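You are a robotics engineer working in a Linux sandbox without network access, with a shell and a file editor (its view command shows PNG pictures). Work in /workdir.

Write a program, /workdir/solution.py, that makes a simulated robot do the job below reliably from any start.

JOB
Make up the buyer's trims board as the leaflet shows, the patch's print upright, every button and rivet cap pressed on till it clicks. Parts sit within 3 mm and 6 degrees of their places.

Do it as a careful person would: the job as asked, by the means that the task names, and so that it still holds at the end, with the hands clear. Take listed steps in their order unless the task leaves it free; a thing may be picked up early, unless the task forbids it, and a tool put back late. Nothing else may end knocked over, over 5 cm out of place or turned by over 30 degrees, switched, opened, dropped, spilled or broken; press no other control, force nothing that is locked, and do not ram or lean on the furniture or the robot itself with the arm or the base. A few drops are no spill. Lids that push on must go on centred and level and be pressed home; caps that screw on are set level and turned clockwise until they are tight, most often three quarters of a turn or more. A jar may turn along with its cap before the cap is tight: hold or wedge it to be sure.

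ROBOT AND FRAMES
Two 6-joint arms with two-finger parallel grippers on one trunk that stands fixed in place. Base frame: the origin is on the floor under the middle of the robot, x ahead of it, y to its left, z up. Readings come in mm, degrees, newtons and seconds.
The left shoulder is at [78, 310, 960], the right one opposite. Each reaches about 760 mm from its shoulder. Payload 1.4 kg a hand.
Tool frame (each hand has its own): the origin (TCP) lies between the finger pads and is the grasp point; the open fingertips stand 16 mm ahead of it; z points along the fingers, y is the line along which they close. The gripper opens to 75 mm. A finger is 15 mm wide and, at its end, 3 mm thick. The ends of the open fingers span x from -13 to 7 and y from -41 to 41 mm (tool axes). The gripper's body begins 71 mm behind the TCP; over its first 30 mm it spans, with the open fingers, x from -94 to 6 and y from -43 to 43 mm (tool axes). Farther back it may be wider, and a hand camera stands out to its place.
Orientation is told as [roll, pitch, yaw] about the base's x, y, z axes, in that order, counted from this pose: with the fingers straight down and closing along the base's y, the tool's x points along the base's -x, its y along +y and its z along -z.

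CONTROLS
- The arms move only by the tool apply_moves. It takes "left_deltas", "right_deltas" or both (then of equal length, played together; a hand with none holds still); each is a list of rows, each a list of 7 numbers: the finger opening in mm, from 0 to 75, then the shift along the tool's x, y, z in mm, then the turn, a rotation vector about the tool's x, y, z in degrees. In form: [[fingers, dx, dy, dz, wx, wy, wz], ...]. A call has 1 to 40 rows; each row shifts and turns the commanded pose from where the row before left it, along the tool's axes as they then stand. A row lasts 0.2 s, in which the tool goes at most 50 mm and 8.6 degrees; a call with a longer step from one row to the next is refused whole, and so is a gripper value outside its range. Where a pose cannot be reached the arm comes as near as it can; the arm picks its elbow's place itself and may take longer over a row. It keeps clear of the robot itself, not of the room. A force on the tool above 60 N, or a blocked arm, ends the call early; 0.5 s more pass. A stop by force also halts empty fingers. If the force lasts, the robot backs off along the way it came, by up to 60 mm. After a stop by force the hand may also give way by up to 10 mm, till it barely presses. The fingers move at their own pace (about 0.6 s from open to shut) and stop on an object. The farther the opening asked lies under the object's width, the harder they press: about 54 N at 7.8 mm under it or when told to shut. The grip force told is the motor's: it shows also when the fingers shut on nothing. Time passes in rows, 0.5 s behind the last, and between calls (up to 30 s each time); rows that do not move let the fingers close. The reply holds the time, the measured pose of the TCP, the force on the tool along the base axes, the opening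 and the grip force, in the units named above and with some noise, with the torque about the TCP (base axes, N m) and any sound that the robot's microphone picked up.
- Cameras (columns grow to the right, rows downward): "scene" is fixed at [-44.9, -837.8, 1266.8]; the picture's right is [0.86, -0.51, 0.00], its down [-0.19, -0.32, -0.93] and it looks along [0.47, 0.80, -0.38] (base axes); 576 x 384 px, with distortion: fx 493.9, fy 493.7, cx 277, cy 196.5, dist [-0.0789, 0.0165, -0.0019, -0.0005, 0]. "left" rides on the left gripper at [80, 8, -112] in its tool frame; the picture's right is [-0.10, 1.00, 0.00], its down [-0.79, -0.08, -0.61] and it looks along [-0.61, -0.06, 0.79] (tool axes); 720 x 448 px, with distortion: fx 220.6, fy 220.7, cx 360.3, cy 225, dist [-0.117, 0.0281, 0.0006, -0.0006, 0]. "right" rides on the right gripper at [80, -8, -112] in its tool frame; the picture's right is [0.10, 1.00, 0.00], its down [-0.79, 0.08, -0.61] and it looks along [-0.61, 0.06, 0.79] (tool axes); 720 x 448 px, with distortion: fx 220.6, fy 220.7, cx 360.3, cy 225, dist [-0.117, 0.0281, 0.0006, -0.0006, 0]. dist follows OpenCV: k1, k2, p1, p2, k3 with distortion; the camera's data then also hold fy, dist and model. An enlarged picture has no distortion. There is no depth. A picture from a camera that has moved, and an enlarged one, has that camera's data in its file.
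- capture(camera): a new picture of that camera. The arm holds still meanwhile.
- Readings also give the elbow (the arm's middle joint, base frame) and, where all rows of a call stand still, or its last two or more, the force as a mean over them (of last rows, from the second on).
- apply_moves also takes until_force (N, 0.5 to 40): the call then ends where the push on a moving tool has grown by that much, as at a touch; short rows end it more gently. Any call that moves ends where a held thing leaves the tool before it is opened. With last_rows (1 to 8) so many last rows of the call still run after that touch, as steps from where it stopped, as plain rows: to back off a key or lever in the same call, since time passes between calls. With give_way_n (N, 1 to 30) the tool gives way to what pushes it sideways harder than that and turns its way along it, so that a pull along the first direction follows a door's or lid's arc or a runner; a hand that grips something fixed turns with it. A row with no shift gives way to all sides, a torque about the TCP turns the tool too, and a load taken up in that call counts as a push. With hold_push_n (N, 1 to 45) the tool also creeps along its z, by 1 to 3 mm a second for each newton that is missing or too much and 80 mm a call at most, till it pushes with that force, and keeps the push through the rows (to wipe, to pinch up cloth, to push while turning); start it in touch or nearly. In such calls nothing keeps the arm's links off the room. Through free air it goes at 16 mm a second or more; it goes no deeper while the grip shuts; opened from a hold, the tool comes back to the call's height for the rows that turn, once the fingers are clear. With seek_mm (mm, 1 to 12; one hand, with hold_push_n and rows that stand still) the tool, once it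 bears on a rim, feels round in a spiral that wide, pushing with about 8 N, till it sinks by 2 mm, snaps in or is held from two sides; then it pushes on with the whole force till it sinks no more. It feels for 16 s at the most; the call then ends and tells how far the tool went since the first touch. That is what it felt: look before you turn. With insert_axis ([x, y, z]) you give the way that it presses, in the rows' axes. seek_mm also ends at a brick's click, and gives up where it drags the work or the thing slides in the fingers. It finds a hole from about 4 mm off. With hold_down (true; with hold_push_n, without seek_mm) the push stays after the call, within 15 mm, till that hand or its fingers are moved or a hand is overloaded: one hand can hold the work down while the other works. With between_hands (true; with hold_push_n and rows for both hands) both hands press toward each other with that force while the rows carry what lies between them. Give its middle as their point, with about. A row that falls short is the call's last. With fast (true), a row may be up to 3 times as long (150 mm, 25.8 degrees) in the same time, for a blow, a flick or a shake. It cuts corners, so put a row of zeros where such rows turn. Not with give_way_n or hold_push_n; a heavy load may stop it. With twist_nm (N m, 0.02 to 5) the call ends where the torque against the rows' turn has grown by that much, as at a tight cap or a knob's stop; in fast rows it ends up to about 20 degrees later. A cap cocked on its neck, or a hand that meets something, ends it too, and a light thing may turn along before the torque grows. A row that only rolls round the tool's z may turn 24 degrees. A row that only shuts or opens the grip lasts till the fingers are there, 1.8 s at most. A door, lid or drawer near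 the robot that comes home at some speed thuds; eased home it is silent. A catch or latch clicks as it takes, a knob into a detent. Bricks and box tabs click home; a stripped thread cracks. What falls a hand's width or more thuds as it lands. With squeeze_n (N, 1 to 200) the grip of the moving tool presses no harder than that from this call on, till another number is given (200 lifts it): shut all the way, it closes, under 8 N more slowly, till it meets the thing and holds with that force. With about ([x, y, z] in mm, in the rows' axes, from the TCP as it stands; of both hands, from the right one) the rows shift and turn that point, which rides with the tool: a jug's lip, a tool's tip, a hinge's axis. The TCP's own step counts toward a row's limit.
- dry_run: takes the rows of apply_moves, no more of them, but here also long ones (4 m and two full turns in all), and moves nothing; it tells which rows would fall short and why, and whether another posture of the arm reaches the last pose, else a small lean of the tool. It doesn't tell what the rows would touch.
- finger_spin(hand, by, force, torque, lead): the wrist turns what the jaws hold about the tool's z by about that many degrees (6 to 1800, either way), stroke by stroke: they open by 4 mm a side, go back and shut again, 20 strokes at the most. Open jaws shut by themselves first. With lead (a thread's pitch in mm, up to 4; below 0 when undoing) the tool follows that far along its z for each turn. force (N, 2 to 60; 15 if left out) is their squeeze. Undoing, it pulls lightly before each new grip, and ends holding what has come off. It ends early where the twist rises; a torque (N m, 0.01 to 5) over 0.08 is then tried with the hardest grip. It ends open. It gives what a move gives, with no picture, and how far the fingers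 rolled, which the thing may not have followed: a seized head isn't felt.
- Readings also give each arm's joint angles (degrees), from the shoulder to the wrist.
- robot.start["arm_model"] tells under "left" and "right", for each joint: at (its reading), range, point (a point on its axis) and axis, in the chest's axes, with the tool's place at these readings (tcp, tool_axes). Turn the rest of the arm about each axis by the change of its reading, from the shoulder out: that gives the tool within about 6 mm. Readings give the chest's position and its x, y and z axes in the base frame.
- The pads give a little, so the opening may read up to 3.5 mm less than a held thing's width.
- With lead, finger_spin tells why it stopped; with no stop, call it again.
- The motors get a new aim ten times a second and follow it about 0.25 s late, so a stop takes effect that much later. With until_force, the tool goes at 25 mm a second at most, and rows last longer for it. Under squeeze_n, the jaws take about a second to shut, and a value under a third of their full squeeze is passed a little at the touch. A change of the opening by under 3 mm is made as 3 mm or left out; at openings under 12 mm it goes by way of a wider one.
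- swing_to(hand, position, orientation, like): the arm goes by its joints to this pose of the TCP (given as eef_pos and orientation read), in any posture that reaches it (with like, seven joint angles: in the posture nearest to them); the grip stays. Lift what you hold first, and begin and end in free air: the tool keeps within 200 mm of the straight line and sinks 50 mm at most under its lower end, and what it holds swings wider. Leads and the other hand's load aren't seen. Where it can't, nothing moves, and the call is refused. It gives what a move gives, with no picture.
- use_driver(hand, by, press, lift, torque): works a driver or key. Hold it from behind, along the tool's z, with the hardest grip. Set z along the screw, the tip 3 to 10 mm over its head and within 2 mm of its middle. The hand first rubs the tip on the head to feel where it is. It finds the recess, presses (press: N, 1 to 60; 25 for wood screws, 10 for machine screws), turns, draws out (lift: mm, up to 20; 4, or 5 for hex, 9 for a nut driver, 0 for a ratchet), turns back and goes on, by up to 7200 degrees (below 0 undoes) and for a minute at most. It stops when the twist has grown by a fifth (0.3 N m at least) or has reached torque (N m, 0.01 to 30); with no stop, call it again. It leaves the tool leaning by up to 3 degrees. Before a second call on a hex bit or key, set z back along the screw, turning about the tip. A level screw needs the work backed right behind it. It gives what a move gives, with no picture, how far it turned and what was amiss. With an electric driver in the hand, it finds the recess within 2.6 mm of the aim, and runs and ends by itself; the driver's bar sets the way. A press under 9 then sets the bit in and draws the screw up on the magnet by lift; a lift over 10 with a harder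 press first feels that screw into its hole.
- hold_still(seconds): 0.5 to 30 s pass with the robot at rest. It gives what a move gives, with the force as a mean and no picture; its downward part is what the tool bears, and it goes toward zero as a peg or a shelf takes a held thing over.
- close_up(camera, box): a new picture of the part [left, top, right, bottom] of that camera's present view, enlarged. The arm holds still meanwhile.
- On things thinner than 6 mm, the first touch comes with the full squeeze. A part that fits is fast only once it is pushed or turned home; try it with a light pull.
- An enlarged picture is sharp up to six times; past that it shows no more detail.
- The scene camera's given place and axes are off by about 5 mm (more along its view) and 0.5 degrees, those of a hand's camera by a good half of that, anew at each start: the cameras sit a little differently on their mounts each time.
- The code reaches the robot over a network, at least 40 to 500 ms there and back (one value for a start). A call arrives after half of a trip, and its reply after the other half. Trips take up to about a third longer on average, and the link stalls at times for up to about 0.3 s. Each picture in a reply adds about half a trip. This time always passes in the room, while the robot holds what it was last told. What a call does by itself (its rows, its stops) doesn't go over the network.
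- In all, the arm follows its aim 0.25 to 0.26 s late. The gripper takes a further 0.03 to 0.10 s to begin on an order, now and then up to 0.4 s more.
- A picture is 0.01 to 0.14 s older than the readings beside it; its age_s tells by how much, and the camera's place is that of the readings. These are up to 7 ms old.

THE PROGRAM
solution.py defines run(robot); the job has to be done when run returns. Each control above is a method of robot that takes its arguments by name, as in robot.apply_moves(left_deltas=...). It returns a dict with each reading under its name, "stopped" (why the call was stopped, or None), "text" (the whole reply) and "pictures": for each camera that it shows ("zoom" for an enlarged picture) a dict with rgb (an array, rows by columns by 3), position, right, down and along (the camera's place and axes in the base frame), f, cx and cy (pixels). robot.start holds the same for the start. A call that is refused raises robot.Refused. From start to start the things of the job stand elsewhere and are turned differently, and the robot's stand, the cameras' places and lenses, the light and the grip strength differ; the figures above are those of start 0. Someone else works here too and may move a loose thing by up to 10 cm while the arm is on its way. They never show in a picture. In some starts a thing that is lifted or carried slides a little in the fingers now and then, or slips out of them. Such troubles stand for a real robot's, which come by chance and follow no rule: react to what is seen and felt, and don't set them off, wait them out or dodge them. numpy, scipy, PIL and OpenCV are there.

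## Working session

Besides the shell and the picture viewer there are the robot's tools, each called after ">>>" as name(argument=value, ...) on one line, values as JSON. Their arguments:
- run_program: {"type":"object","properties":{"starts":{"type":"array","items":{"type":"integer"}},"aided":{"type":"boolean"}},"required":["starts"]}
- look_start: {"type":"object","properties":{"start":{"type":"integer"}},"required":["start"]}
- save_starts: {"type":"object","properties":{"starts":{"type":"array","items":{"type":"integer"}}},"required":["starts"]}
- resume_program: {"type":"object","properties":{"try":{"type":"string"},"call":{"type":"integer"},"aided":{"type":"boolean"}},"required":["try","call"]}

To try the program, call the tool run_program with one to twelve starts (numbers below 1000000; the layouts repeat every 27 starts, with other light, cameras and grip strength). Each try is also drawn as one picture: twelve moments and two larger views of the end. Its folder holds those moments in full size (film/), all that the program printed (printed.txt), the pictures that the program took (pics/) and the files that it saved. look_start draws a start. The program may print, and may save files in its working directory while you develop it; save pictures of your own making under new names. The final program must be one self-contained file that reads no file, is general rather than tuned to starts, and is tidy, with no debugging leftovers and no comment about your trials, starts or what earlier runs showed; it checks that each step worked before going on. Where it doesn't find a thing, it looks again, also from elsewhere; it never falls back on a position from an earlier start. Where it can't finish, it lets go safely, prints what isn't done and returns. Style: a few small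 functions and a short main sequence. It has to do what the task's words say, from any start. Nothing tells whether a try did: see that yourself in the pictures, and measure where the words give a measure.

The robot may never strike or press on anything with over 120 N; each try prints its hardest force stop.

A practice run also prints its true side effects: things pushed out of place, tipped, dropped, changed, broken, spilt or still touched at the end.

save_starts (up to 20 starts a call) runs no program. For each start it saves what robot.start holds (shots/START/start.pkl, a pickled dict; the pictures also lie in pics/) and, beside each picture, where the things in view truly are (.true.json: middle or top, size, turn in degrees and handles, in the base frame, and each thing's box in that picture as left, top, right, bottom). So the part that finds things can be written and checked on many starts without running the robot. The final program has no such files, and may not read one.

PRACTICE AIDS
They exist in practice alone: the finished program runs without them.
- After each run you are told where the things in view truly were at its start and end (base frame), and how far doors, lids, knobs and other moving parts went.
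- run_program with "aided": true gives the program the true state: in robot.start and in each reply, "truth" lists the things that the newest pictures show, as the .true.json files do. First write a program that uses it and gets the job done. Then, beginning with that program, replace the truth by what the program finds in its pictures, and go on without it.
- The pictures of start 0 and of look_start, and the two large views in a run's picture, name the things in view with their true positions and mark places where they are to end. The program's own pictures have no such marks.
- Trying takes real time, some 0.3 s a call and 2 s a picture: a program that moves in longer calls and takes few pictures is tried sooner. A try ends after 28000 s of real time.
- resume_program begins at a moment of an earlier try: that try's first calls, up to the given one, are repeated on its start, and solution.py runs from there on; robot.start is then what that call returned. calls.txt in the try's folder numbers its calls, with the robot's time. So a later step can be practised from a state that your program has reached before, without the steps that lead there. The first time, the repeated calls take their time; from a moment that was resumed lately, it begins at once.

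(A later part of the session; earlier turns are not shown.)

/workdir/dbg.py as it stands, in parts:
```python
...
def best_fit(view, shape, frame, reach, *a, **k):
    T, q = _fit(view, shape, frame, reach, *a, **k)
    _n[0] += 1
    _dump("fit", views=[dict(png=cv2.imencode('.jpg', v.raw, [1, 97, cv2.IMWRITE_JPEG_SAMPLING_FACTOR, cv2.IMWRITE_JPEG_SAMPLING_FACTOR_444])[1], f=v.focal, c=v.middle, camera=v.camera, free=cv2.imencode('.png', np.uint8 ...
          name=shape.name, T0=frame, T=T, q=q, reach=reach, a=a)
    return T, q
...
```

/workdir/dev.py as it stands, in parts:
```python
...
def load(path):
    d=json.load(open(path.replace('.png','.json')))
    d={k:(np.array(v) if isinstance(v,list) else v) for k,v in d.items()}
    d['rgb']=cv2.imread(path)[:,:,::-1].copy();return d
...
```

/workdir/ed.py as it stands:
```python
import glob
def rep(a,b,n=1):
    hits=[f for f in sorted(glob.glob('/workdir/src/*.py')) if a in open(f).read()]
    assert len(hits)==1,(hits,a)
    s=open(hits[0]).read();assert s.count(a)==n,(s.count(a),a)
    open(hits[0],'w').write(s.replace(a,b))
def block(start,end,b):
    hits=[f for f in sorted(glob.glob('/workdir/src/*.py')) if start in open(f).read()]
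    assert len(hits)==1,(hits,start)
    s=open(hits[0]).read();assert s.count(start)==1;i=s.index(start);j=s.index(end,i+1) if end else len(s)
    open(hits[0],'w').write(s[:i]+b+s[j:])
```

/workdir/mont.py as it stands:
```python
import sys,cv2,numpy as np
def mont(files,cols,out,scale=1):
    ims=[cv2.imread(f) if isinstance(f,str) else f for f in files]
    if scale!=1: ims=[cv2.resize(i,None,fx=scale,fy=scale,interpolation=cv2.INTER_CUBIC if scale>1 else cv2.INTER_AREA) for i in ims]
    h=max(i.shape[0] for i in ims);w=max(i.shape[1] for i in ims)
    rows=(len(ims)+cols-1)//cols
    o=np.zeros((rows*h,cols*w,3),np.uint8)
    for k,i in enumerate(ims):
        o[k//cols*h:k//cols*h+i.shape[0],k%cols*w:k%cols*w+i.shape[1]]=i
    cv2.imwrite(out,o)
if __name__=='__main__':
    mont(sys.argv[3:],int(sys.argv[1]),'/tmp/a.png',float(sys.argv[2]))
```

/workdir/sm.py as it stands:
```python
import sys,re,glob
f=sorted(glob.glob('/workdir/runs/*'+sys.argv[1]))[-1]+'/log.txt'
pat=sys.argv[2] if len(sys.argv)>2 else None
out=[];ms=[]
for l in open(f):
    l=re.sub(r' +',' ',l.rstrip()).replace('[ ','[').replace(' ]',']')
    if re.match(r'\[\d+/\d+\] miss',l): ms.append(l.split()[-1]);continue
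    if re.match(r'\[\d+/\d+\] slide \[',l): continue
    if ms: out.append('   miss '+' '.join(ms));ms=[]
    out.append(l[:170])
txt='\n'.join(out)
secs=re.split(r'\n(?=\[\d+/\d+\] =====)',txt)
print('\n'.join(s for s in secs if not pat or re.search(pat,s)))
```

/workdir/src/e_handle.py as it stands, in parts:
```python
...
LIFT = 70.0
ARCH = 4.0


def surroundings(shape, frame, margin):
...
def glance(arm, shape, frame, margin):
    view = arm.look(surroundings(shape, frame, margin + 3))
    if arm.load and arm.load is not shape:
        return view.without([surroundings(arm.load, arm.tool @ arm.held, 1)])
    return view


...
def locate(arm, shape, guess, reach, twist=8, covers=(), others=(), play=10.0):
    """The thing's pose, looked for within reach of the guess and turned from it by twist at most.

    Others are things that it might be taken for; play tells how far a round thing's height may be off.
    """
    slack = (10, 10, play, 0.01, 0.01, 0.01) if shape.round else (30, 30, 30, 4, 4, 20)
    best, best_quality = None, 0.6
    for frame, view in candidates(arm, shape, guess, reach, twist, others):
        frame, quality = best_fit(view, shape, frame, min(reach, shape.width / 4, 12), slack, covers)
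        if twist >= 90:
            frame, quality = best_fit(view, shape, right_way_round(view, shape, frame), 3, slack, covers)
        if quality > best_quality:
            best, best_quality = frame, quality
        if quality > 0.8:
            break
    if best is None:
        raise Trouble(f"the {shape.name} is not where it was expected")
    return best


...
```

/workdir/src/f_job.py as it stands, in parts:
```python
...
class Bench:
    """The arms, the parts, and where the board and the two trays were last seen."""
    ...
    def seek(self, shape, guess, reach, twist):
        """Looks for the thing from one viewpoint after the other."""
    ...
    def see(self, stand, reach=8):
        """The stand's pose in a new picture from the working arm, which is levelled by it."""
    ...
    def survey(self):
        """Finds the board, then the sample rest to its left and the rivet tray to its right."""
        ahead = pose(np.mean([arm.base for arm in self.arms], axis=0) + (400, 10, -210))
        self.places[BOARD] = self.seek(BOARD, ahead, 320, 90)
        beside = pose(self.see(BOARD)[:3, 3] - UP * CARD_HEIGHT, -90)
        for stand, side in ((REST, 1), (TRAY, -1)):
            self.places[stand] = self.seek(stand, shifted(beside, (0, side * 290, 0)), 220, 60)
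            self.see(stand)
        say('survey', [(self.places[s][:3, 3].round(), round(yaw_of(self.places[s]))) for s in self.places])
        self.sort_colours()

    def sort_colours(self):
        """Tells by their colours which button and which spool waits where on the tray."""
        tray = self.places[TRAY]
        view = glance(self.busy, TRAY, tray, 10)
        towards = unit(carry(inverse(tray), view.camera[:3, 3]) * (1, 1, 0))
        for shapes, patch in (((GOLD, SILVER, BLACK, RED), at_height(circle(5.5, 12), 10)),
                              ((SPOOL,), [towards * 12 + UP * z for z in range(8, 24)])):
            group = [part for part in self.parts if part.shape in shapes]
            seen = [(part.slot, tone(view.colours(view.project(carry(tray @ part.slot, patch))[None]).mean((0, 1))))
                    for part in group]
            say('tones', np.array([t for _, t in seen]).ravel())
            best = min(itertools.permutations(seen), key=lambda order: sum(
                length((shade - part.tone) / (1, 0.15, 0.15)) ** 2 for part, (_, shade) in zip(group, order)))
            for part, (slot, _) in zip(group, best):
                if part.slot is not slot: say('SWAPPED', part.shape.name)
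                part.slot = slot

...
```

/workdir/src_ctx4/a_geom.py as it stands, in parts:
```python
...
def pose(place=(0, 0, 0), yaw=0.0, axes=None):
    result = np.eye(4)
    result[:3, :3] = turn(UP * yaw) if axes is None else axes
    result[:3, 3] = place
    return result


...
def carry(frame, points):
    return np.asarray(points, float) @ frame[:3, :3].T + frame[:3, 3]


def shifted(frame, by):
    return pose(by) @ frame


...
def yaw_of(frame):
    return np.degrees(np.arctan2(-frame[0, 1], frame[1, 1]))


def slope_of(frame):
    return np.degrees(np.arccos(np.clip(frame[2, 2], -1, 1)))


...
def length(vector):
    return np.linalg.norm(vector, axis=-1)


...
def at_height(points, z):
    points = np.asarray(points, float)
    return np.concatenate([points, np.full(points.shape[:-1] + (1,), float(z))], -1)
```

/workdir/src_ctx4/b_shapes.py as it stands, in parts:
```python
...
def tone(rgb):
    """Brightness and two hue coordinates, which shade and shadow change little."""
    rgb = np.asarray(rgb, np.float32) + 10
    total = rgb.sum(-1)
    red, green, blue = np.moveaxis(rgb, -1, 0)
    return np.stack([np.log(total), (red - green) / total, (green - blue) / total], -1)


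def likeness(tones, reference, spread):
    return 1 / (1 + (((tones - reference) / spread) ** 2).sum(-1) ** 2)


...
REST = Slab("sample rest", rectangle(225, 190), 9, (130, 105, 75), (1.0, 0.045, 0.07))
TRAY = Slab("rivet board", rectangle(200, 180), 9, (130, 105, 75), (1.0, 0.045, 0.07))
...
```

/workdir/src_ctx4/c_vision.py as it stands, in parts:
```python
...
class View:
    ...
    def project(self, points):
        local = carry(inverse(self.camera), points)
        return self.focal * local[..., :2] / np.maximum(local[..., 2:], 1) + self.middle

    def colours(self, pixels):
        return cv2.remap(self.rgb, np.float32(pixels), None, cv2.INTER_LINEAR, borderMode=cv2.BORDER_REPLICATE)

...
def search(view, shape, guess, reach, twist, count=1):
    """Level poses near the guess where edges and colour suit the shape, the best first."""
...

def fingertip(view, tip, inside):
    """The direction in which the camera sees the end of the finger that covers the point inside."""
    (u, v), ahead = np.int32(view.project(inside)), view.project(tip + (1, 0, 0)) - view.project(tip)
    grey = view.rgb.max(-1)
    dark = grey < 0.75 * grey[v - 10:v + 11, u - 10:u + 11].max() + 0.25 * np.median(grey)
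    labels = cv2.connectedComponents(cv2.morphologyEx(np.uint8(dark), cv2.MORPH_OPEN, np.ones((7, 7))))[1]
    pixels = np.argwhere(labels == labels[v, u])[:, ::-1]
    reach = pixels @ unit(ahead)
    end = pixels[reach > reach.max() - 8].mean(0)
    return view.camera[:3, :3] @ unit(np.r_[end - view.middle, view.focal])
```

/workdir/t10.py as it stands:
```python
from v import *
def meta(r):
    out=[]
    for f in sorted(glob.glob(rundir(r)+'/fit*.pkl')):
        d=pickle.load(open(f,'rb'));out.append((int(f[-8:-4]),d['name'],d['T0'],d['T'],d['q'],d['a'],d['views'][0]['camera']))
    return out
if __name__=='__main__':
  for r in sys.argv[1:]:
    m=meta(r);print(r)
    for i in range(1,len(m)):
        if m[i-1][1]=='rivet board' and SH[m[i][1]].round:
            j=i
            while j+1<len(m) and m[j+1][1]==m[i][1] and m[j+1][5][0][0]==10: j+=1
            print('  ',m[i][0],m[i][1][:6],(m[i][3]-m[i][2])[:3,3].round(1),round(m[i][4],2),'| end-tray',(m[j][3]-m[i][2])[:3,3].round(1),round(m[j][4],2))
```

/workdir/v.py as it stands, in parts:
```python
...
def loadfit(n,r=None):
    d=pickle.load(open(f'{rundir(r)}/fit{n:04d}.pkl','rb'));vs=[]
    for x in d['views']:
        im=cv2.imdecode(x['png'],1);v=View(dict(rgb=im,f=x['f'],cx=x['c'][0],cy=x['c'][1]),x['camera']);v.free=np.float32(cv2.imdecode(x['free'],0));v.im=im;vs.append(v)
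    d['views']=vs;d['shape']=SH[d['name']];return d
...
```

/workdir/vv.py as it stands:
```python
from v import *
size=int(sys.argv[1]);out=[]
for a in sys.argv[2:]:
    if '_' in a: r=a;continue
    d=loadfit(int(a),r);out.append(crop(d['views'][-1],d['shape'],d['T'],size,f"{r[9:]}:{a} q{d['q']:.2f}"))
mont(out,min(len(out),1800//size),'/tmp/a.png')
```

View /tmp/a.png

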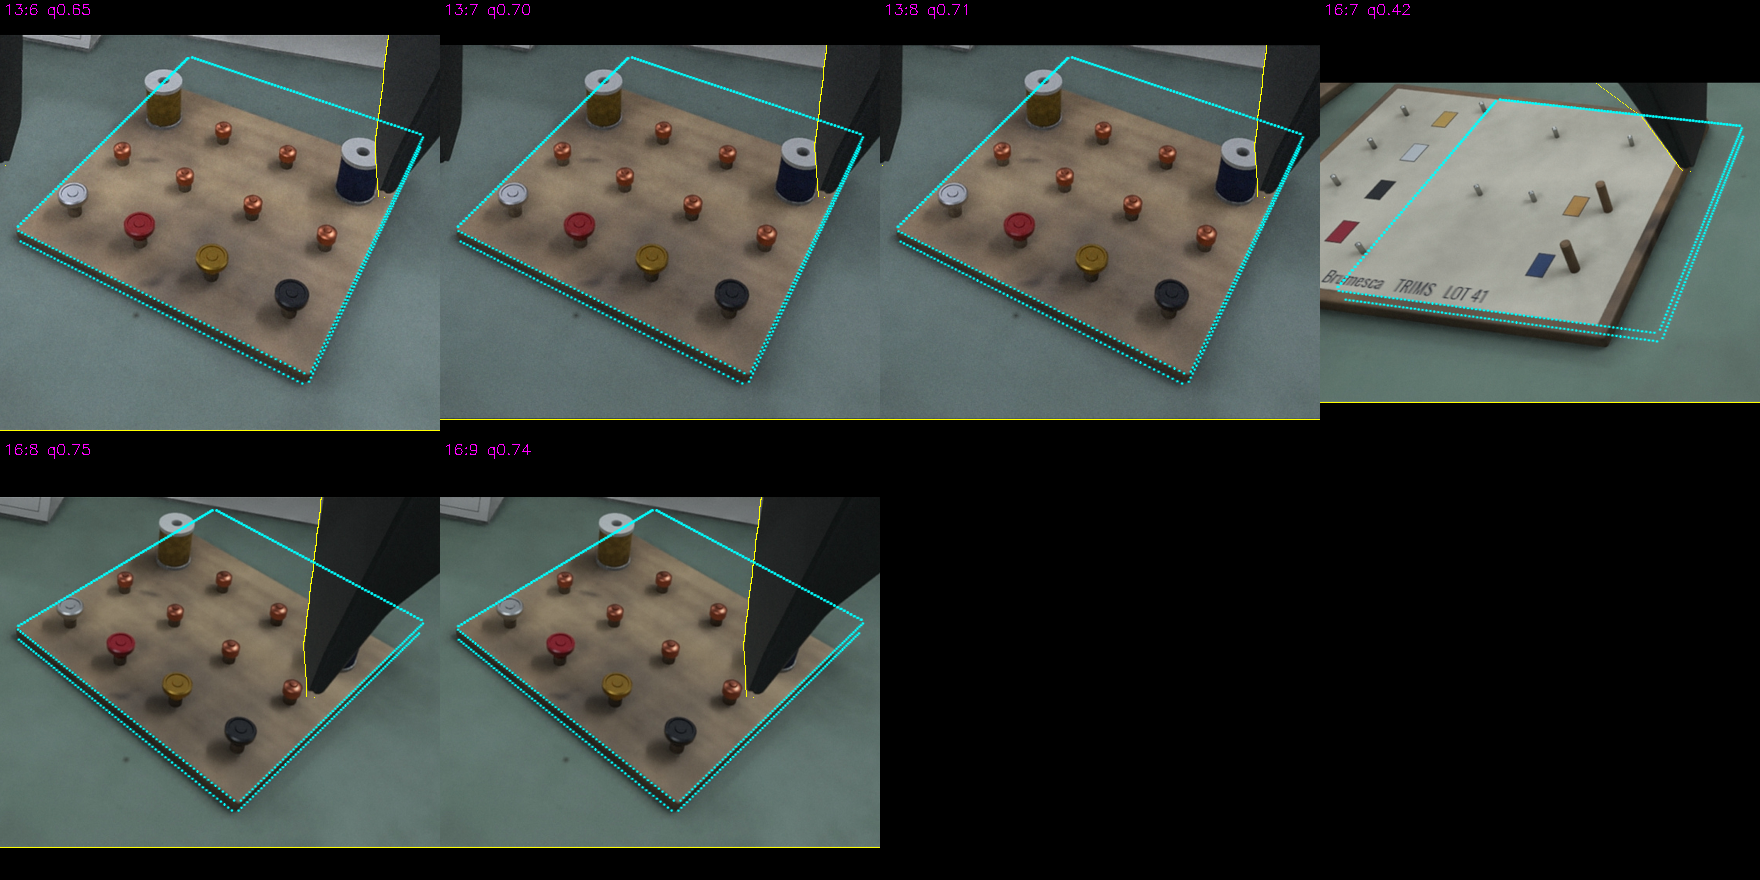

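```bash
cd /workdir && python3 - <<'E'
from ed import *
rep('''            self.places[stand] = self.seek(stand, shifted(beside, (0, side * 290, 0)), 220, 60)
            self.see(stand)
''','''            frame = self.seek(stand, shifted(beside, (0, side * 290, 0)), 220, 89)
            self.places[stand] = self.orient(stand, pose((*frame[:2, 3], beside[2, 3]), yaw_of(frame)))
            self.see(stand)
''')
rep('''    def sort_colours(self):''','''    def orient(self, stand, frame):
        """Of the four ways round that a nearly square tray may lie, the one that has the parts' colours in their slots."""
        def merit(result):
            return result[1] + np.mean([colour_match(view, part.shape, result[0] @ part.slot)
                                        for part in self.parts if part.stand is stand])

        view = glance(self.busy, stand, frame, 40)
        starts = [start for yaw in range(0, 360, 90) for start in search(view, stand, frame @ pose(yaw=yaw), 40, 0)]
        fits = [best_fit(view, stand, start, 12, SLAB_SLACK) for start in starts or [frame]]
        say('orient', np.array([(f[1], merit(f) - f[1]) for f in fits]).ravel())
        return max(fits, key=merit)[0]

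    def sort_colours(self):''')
rep("else (30, 30, 30, 4, 4, 20)","else SLAB_SLACK")
rep("ARCH = 4.0\n","ARCH = 4.0\nSLAB_SLACK = (30, 30, 30, 4, 4, 20)\n")
rep('''def fingertip(view''','''def colour_match(view, shape, frame):
    """How much the top of the thing at this pose has its own colour, from 0 to 1."""
    top = np.vstack([at_height(shape.outline * share, shape.height) for share in (0.4, 0.6, 0.8)])
    return likeness(tone(view.colours(view.project(carry(frame, top))[None])), shape.tone, shape.spread * 1.6).mean()


def fingertip(view''')
E
cat > t15.py <<'E'
from t10 import *
import plan0
exec(''.join(open(f).read() for f in sorted(glob.glob('src/[d-f]_*.py'))))
say=lambda *a:print(*a,end=' ')
for r in sorted(glob.glob('runs/03[57]_*')):
    r=r[5:]
    try: ds=[loadfit(n,r) for n in range(1,10)]
    except Exception: continue
    for st in (REST,TRAY):
        d=[d for d in ds if d['name']==st.name and d['q']>.6]
        if not d: continue
        d=d[0];b=Bench(plan0.R);glance=lambda *a:d['views'][0]
        f=b.orient(st,pose((*d['T'][:2,3],d['T0'][2,3]),yaw_of(d['T'])));print(r,st.name[:5],round(yaw_of(f)))
E
python3 t15.py
```

```text
orient [0.97 0.66 0.66 0.25 0.97 0.22 0.66 0.14] 035_start1 sampl -83
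orient [0.86 0.96 0.62 0.48 0.86 0.48 0.62 0.46] 035_start1 rivet -76
orient [0.78 0.89 0.69 0.27 0.78 0.21 0.69 0.16] 035_start10 sampl -113
orient [0.91 0.89 0.65 0.45 0.91 0.48 0.65 0.44] 035_start10 rivet -117
orient [0.89 0.89 0.6  0.34 0.89 0.22 0.6  0.26] 035_start13 sampl -130
orient [0.66 0.39 0.89 0.42 0.66 0.37 0.89 0.86] 035_start13 rivet -114
orient [0.63 0.3  0.71 0.23 0.63 0.23 0.71 0.19] 035_start15 sampl -23
orient [0.86 0.89 0.66 0.28 0.86 0.23 0.66 0.16] 035_start16 sampl -96
orient [0.67 0.4  0.93 0.32 0.67 0.3  0.93 0.74] 035_start16 rivet -129
orient [0.91 0.87 0.7  0.24 0.91 0.21 0.7  0.14] 035_start17 sampl -88
orient [0.95 0.83 0.71 0.43 0.95 0.52 0.71 0.45] 035_start17 rivet -71
orient [0.98 0.9  0.7  0.27 0.98 0.22 0.7  0.14] 035_start2 sampl -77
orient [0.79 0.91 0.74 0.4  0.79 0.43 0.74 0.46] 035_start2 rivet -81
orient [0.77 0.78 0.75 0.29 0.77 0.24 0.75 0.14] 035_start6 sampl -110
orient [0.93 0.87 0.69 0.27 0.93 0.21 0.69 0.14] 035_start8 sampl -101
orient [0.89 0.89 0.62 0.37 0.89 0.46 0.62 0.37] 035_start8 rivet -122
orient [0.94 0.69 0.67 0.25 0.94 0.22 0.67 0.14] 037_start1 sampl -83
orient [0.79 0.96 0.63 0.48 0.79 0.48 0.63 0.46] 037_start1 rivet -76
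orient [0.94 0.87 0.71 0.26 0.94 0.22 0.71 0.18] 037_start11 sampl -67
orient [0.88 0.9  0.6  0.43 0.88 0.45 0.6  0.45] 037_start11 rivet -105
orient [0.9  0.89 0.58 0.37 0.9  0.22 0.58 0.27] 037_start13 sampl -130
orient [0.67 0.38 0.86 0.42 0.67 0.38 0.86 0.86] 037_start13 rivet -114
orient [0.71 0.91 0.65 0.31 0.71 0.25 0.65 0.26] 037_start14 sampl -105
orient [0.85 0.87 0.67 0.36 0.85 0.39 0.67 0.42] 037_start14 rivet -72
orient [0.89 0.9  0.67 0.27 0.89 0.23 0.67 0.17] 037_start16 sampl -96
orient [0.67 0.42 0.94 0.34 0.67 0.31 0.94 0.75] 037_start16 rivet -130
orient [0.88 0.87 0.7  0.3  0.88 0.23 0.7  0.15] 037_start20 sampl -83
orient [0.91 0.92 0.72 0.43 0.91 0.45 0.72 0.48] 037_start20 rivet -102
orient [0.94 0.91 0.69 0.24 0.94 0.22 0.69 0.18] 037_start21 sampl -87
orient [0.81 0.9  0.7  0.35 0.81 0.36 0.7  0.38] 037_start21 rivet -84
orient [0.86 0.9  0.49 0.27 0.86 0.25 0.49 0.18] 037_start22 sampl -107
orient [0.84 0.88 0.64 0.4  0.84 0.41 0.64 0.46] 037_start22 rivet -86
orient [0.98 0.88 0.56 0.19 0.98 0.2  0.56 0.14] 037_start24 sampl -72
orient [0.84 0.88 0.62 0.42 0.84 0.44 0.62 0.45] 037_start24 rivet -85
orient [0.8  0.92 0.75 0.26 0.8  0.22 0.75 0.16] 037_start25 sampl -111
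orient [0.89 0.95 0.84 0.35 0.89 0.43 0.84 0.37] 037_start25 rivet -90
orient [0.92 0.68 0.63 0.26 0.92 0.2  0.63 0.13] 037_start5 sampl -65
orient [0.81 0.82 0.7  0.51 0.81 0.48 0.7  0.47] 037_start5 rivet -65
```

```bash
cd /workdir && python3 sm.py 037_start20 'fly' | head -40 | cut -c1-150; python3 sm.py 037_start24 'pocket' | head -70 | cut -c1-130
```

```text
[70/259] ===== fly [-94. 6.]
[71/268] spot [273.39 246.4 741.79] 0 12.72806625843215 154
[71/268] grip left yaw 90 tilt 5 1.3
   miss 27.69 26.4 26.55 26.55 26.47 26.67 26.76 26.61
[84/299] (trouble) the left hand does not come to rest where it should
[84/299] TROUBLE the left hand does not come to rest where it should
[98/318] hunted [89.15 65.18 80.7] 89 2
[111/330] hunted [-46.92 -360.58 -9.15] 16 21
[111/330] grip right yaw 90 tilt 10 0.3
[111/331] no swing
[111/335] Traceback (most recent call last):
 File "solution.py", line 542, in travel
 reply = self.robot.swing_to(hand=self.side, position=aim[:3, 3].tolist(), orientation=angles.tolist())
 File "solution.py", line 1299, in call
 reply = getattr(self.r, name)(**k); _T[name] += _tm.time() - t; _T['n_' + name] += 1
 ~~~~~~~~~~~~^^
Refused: it found no way there; nothing moved

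During handling of the above exception, another exception occurred:

Traceback (most recent call last):
 File "solution.py", line 1307, in run
 try: _run(_Robot(robot))
 ~~~~^^^^^^^^^^^^^^^
 File "solution.py", line 1268, in run
 make_up(bench)
 ~~~~~~~^^^^^^^
 File "solution.py", line 1260, in make_up
 bench.mount(part)
 ~~~~~~~~~~~^^^^^^
 File "solution.py", line 1313, in _m
 try: _mount(self, part)
 ~~~~~~^^^^^^^^^^^^
 File "solution.py", line 1227, in mount
 (self.set_on if self.busy.load else self.press if part.seated else self.move)(part)
 ~~~~~~~~~~~~~~~~~~~~~~~~~~~~~~~~~~~~~~~~~~~~~~~~~~~~~~~~~~~~~~~~~~~~~~~~~~~~~^^^^^^
[7/54] ===== pocket [22. -24.]
[8/63] spot [302.24 162.79 738.39] -20 14.975586144478331 171
[8/63] grip left yaw 90 tilt 5 1.0
   miss 2.55 0.47 0.71
[12/77] pinch 54.8 54.7
[12/77] gripped [-3.4 1.06 -1.12] 54.7
[12/90] grip left yaw -90 tilt 20 3.3
   miss 1.79 0.76 1.55 1.54 1.46 1.98 1.75
[26/112] TEXT apply_moves stopped in row 1 (left hand): the held thing left the tool; the commanded pose is now the measured one
[26/112] (trouble) the left arm stopped in row 1 (left hand): the held thing le
[26/112] TROUBLE the left arm stopped in row 1 (left hand): the held thing left the tool; the commanded pose is now the measured o
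[31/124] hunted [2.24 0.7 -4.74] -20 0
[31/124] grip left yaw -90 tilt 20 3.1
   miss 2.17 0.97 1.47 1.66 1.62 1.89 1.31
[45/146] pinch 54.8 55.0
[45/146] gripped [0.71 -0.09 0.59] 55.0
[45/147] TEXT apply_moves stopped in row 3 (left hand): the held thing left the tool; the commanded pose is now the measured one
[45/147] (trouble) the left arm stopped in row 3 (left hand): the held thing le
[45/147] TROUBLE the left arm stopped in row 3 (left hand): the held thing left the tool; the commanded pose is now the measured o
[47/155] spot [276.85 -137.56 738.08] 0 18.114627665244758 148
[53/181] hunted [24.74 298.86 -8.75] -20 0
[53/181] grip right yaw 90 tilt 20 7.1
   miss 3.28 0.32 1.08 0.87
[58/199] pinch 54.8 54.5
[58/199] gripped [0.1 -0.12 -0.26] 54.5
[60/204] held q0.79 [0.13 2.41 3.87] [-32.4 1.5 0.1] 54.3
   miss 2.99 4.44 4.98 3.31 4.13 3.37 3.88 4.29
[76/220] (trouble) the right hand does not come to rest where it should
[76/220] TROUBLE the right hand does not come to rest where it should
[78/228] spot [286.88 -96.36 733.13] 0 17.394703496951138 137
[85/252] hunted [14.21 253.78 -4.94] -21 0
[85/252] grip right yaw 90 tilt 20 7.1
   miss 0.91 1.03 0.83
[89/268] TEXT apply_moves stopped in row 3 (right hand): the held thing left the tool; the commanded pose is now the measured one
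[89/268] (trouble) the right arm stopped in row 3 (right hand): the held thing
[89/268] TROUBLE the right arm stopped in row 3 (right hand): the held thing left the tool; the commanded pose is now the measured
[94/280] hunted [-3.82 0.44 -1.46] -21 0
[94/280] grip left yaw -90 tilt 20 3.2
   miss 1.83 1.05 1.44 1.55 1.05
[104/298] TEXT apply_moves stopped in row 3 (left hand): the held thing left the tool; the commanded pose is now the measured one
[104/298] (trouble) the left arm stopped in row 3 (left hand): the held thing le
[104/298] TROUBLE the left arm stopped in row 3 (left hand): the held thing left the tool; the commanded pose is now the measured 
[109/309] hunted [-3.42 -3.54 -0.05] -19 0
[109/309] grip right yaw 90 tilt 20 8.4
   miss 1.52 0.65 1.43 0.87
[114/327] pinch 54.8 54.5
[114/327] gripped [0.14 0.02 0.12] 54.5
[116/332] held q0.47 [0.59 4.56 7.48] [-30.3 3.9 0.8] 54.3
[116/332] (trouble) the pocket does not sit well in the fingers
[116/332] TROUBLE the pocket does not sit well in the fingers
[118/339] spot [287.1 -94.78 733.48] 0 17.319507360997072 137
[124/365] hunted [-1.14 240.03 -0.35] -20 1
[124/365] grip left yaw -90 tilt 20 3.5
   miss 1.59 0.72 1.82 1.53 1.05
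[134/383] TEXT apply_moves stopped in row 3 (left hand): the held thing left the tool; the commanded pose is now the measured one
[134/383] (trouble) the left arm stopped in row 3 (left hand): the held thing le
[134/383] TROUBLE the left arm stopped in row 3 (left hand): the held thing left the tool; the commanded pose is now the measured 
[139/394] hunted [-4.15 2.71 0.53] -20 0
[139/394] grip right yaw 90 tilt 25 10.5
   miss 1.19 0.38 1.45 1.2
[144/412] pinch 54.8 52.9
[144/414] pinch 55.8 56.0
[144/416] pinch 55.2 55.2
[144/416] gripped [-1.8 1.15 0.42] 55.2
[146/421] held q0.45 [-0.04 1.64 2.92] [-28.1 2.6 0.6] 55.0
[146/421] (trouble) the pocket does not sit well in the fingers
[146/421] TROUBLE the pocket does not sit well in the fingers
[148/428] spot [286.61 -92.74 733.04] 0 22.892707946735996 135
[154/454] hunted [-9.5 235.5 0.96] -21 1
[154/454] grip left yaw -90 tilt 20 3.9
```

```bash
cd /workdir && grep -A14 "===== fly" runs/037_start20/log.txt | cut -c1-150; tail -8 runs/037_start20/lag.txt; python3 - <<'E'
from t10 import *
for n in range(71,78):
    d=loadfit(n,'037_start20');print(n,d['name'],d['T0'][:3,3].round(),round(yaw_of(d['T0'])),d['T'][:3,3].round(),round(yaw_of(d['T'])),round(slope_of(d['T'])),round(d['q'],2))
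L=np.vstack([np.loadtxt(f) for f in glob.glob('runs/037*/lag.txt')])
print(np.percentile(L[:,2:],[0.5,5,25,50,75,95,99.5],axis=0))
E
python3 vv.py 440 037_start20 72 73 75 84 98 111
```

```text
[70/259] ===== fly [-94.   6.]
[71/268] spot [273.39 246.4  741.79] 0 12.72806625843215 154
[71/268]   grip left yaw 90 tilt 5 1.3
[76/281]   miss [ 19.42  -9.6  -80.18] 27.69
[78/287]   miss [-11.96   1.5  -78.28] 26.4
[79/289]   miss [-11.89   1.44 -78.73] 26.55
[80/291]   miss [-12.24   1.23 -78.7 ] 26.55
[81/293]   miss [-11.67   1.01 -78.49] 26.47
[82/295]   miss [-12.06   0.62 -78.96] 26.67
[83/297]   miss [-13.     0.73 -79.09] 26.76
[84/299]   miss [-12.23   0.61 -78.69] 26.61
[84/299]   (trouble) the left hand does not come to rest where it should
[84/299] TROUBLE the left hand does not come to rest where it should
[98/318]   hunted [89.15 65.18 80.7 ] 89 2
[111/330]   hunted [ -46.92 -360.58   -9.15] 16 21
76 1 0.39 3.34 1.37 -2.61 0.99 0.52
78 1 0.05 10.38 3.57 -13.11 1.17 0.19
79 1 -0.07 11.46 3.92 -13.87 1.35 0.06
80 1 -0.26 11.76 4.17 -13.96 1.46 -0.05
81 1 -0.47 11.78 4.16 -13.83 1.46 -0.19
82 1 -0.59 11.67 4.26 -13.89 1.35 -0.26
83 1 -0.71 11.42 4.81 -14.37 1.24 -0.36
84 1 -0.79 11.65 4.53 -14.17 1.05 -0.44
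71 trims board [446. -14. 758.] 16 [448.  -4. 753.] 15 0 0.95
72 fly [451. 344. 759.] -82 [452. 342. 717.] -83 0 0.67
73 fly [483. 349. 759.] -82 [485. 349. 758.] -83 1 0.65
74 fly [418. 342. 759.] -82 [421. 341. 739.] -83 0 0.5
75 fly [448. 377. 759.] -103 [465. 381. 684.] -91 1 0.32
76 fly [452. 342. 717.] -83 [485. 351. 660.] -83 0 0.66
77 fly [485. 351. 660.] -83 [479. 345. 658.] -83 0 0.65
[[ -0.34   0.17  -0.76 -10.25  -0.03  -0.3 ]
 [ -0.01   0.42  -0.19  -1.24   0.19  -0.03]
 [  0.12   0.62   0.18  -0.7    0.32   0.13]
 [  0.18   0.77   0.42  -0.47   0.42   0.25]
 [  0.24   0.95   0.62  -0.27   0.51   0.35]
 [  0.34   1.48   1.04   0.06   0.64   0.49]
 [  0.53   8.51   3.21   0.51   1.35   0.62]]
```

View /tmp/a.png

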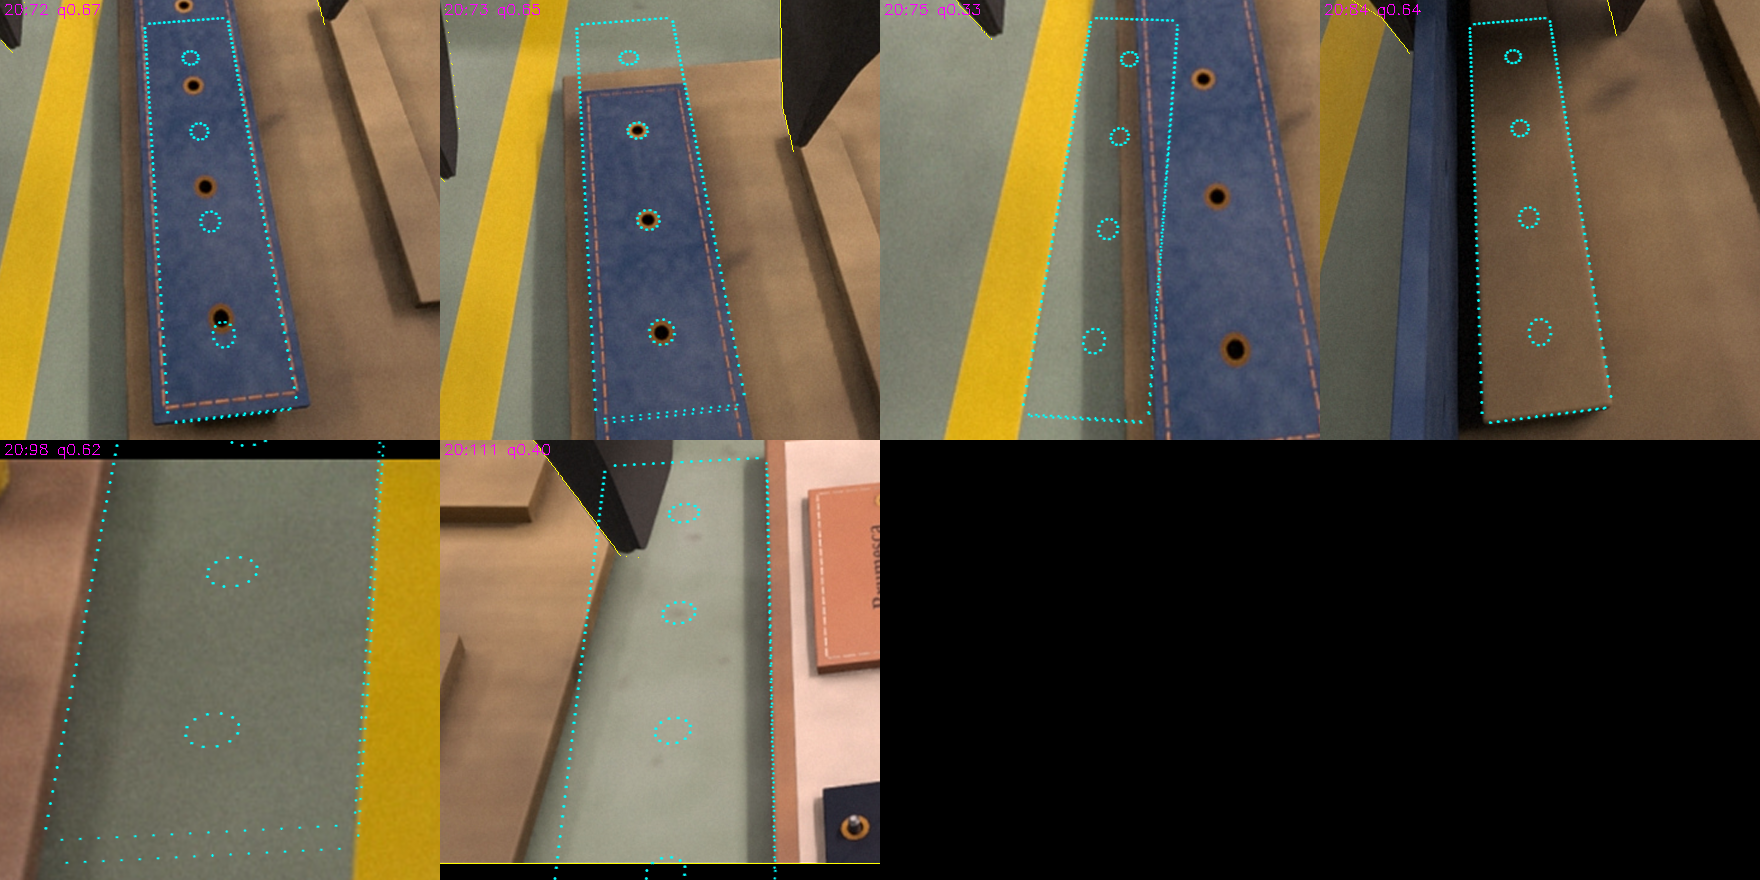

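```bash
cd /workdir && cat > t16.py <<'E'
from v import *
from multiprocessing import Pool
def one(r):
    out=[]
    for f in sorted(glob.glob(r+'/fit*.pkl'))[:330]:
        n=int(f[-8:-4]);d=loadfit(n,r[5:]);v=d['views'][0];s=d['shape']
        out.append(dict(r=r[5:],n=n,name=s.name,q=d['q'],held=d['a'][0][2]==3,c=colour_match(v,s,d['T']),d=(d['T']-d['T0'])[:3,3],slope=slope_of(d['T']),reach=d['reach'],dist=length((d['T']-v.camera)[:3,3])))
    return out
if __name__=='__main__':
    rs=[r for a in sys.argv[1:] for r in sorted(glob.glob(f'runs/{a}*'))]
    pickle.dump(sum(Pool(2).map(one,rs),[]),open('/tmp/t16.pkl','wb'))
E
time python3 t16.py 035 037; python3 - <<'E'
import pickle,numpy as np
np.set_printoptions(precision=2,suppress=True,linewidth=200)
R=pickle.load(open('/tmp/t16.pkl','rb'))
good=['035_start%d'%s for s in (2,8,15,17)]+['037_start%d'%s for s in (1,5,11,21,22,25,26)]
for name in sorted({x['name'] for x in R}):
  for held in (False,True):
    X=[x for x in R if x['name']==name and x['held']==held and x['r'] in good]
    if X:
      P=lambda f,p:np.percentile([f(x) for x in X],p)
      print(name[:10].ljust(10),int(held),len(X),'q',P(lambda x:x['q'],[0,3,10,50]),'c',P(lambda x:x['c'],[0,3,10,50]),'dz',P(lambda x:abs(x['d'][2]),[50,90,97,100]),'sl',P(lambda x:x['slope'],[50,97,100]))
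E
```

```text
black butt 0 45 q [0.59 0.6  0.65 0.86] c [0.55 0.72 0.83 0.96] dz [0.   0.55 1.06 1.09] sl [0. 0. 0.]
black butt 1 28 q [0.76 0.77 0.79 0.88] c [0.65 0.74 0.82 0.92] dz [0.18 0.44 0.68 0.87] sl [0.36 1.02 1.22]
fly        0 60 q [0.87 0.9  0.92 0.95] c [0.65 0.66 0.79 0.98] dz [0.34 1.76 3.09 4.16] sl [2.17 5.48 5.51]
fly        1 25 q [0.82 0.88 0.91 0.95] c [0.66 0.66 0.81 0.97] dz [0.13 0.24 0.33 0.43] sl [0.42 2.66 5.51]
gold butto 0 43 q [0.87 0.87 0.89 0.93] c [0.4  0.42 0.59 0.91] dz [0.   0.64 0.9  0.91] sl [0.   0.   0.01]
gold butto 1 23 q [0.83 0.86 0.88 0.93] c [0.69 0.7  0.75 0.9 ] dz [0.14 0.35 0.65 0.67] sl [0.23 0.57 0.64]
patch      0 66 q [0.38 0.64 0.81 0.95] c [0.54 0.6  0.73 0.97] dz [ 0.34  5.8  12.61 24.75] sl [2.17 7.03 7.19]
patch      1 25 q [0.85 0.85 0.87 0.97] c [0.51 0.52 0.72 0.93] dz [0.11 0.63 1.02 1.23] sl [0.36 4.15 4.83]
pocket     0 110 q [0.07 0.47 0.89 0.98] c [0.34 0.58 0.7  0.85] dz [ 0.27  3.98 12.   26.29] sl [ 1.73  6.87 41.17]
pocket     1 38 q [0.37 0.38 0.52 0.93] c [0.54 0.55 0.65 0.77] dz [0.54 1.5  2.62 7.43] sl [ 3.73 10.02 22.33]
red button 0 43 q [0.8  0.81 0.82 0.91] c [0.36 0.37 0.44 0.76] dz [0.   1.25 1.55 1.77] sl [0. 0. 0.]
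red button 1 23 q [0.8  0.81 0.84 0.94] c [0.35 0.36 0.38 0.57] dz [0.16 0.83 0.98 1.07] sl [0.29 0.71 0.76]
rivet boar 0 159 q [0.   0.81 0.89 0.97] c [0.44 0.66 0.69 0.84] dz [ 1.25  5.36 12.51 21.49] sl [0.78 3.98 4.86]
rivet cap  0 231 q [0.78 0.92 0.94 1.  ] c [0.62 0.66 0.7  0.81] dz [0.   0.99 1.26 1.67] sl [0. 0. 0.]
rivet cap  1 139 q [0.73 0.91 0.95 1.  ] c [0.36 0.39 0.42 0.58] dz [0.2  0.61 0.87 1.4 ] sl [0.36 1.41 2.71]
sample res 0 128 q [0.36 0.49 0.66 0.94] c [0.07 0.4  0.49 0.73] dz [ 0.41  6.43 20.51 28.51] sl [ 0.39  5.25 11.19]
silver but 0 36 q [0.85 0.88 0.89 0.93] c [0.47 0.53 0.7  0.99] dz [0.   0.79 1.12 1.37] sl [0. 0. 0.]
silver but 1 22 q [0.89 0.9  0.91 0.95] c [0.67 0.74 0.78 0.92] dz [0.27 0.55 0.66 0.72] sl [0.31 1.07 1.11]
spool      0 110 q [0.63 0.65 0.7  0.79] c [0.34 0.44 0.51 0.81] dz [0.   0.38 0.64 0.74] sl [0. 0. 0.]
spool      1 41 q [0.65 0.7  0.77 0.82] c [0.24 0.27 0.39 0.64] dz [0.25 0.54 0.74 0.9 ] sl [0.42 1.58 1.93]
trims boar 0 1601 q [0.04 0.48 0.88 0.94] c [0.04 0.15 0.19 0.33] dz [ 0.29  2.95  7.09 30.48] sl [ 0.09  3.42 10.3 ]
zip        0 59 q [0.91 0.93 0.95 0.98] c [0.75 0.76 0.8  0.93] dz [0.4  1.39 3.08 4.92] sl [1.39 7.17 7.22]
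zip        1 28 q [0.65 0.66 0.69 0.94] c [0.77 0.77 0.81 0.94] dz [1.06 2.68 3.81 4.6 ] sl [1.61 5.78 5.8 ]
real	0m17.228s
user	0m27.883s
sys	0m2.587s
```

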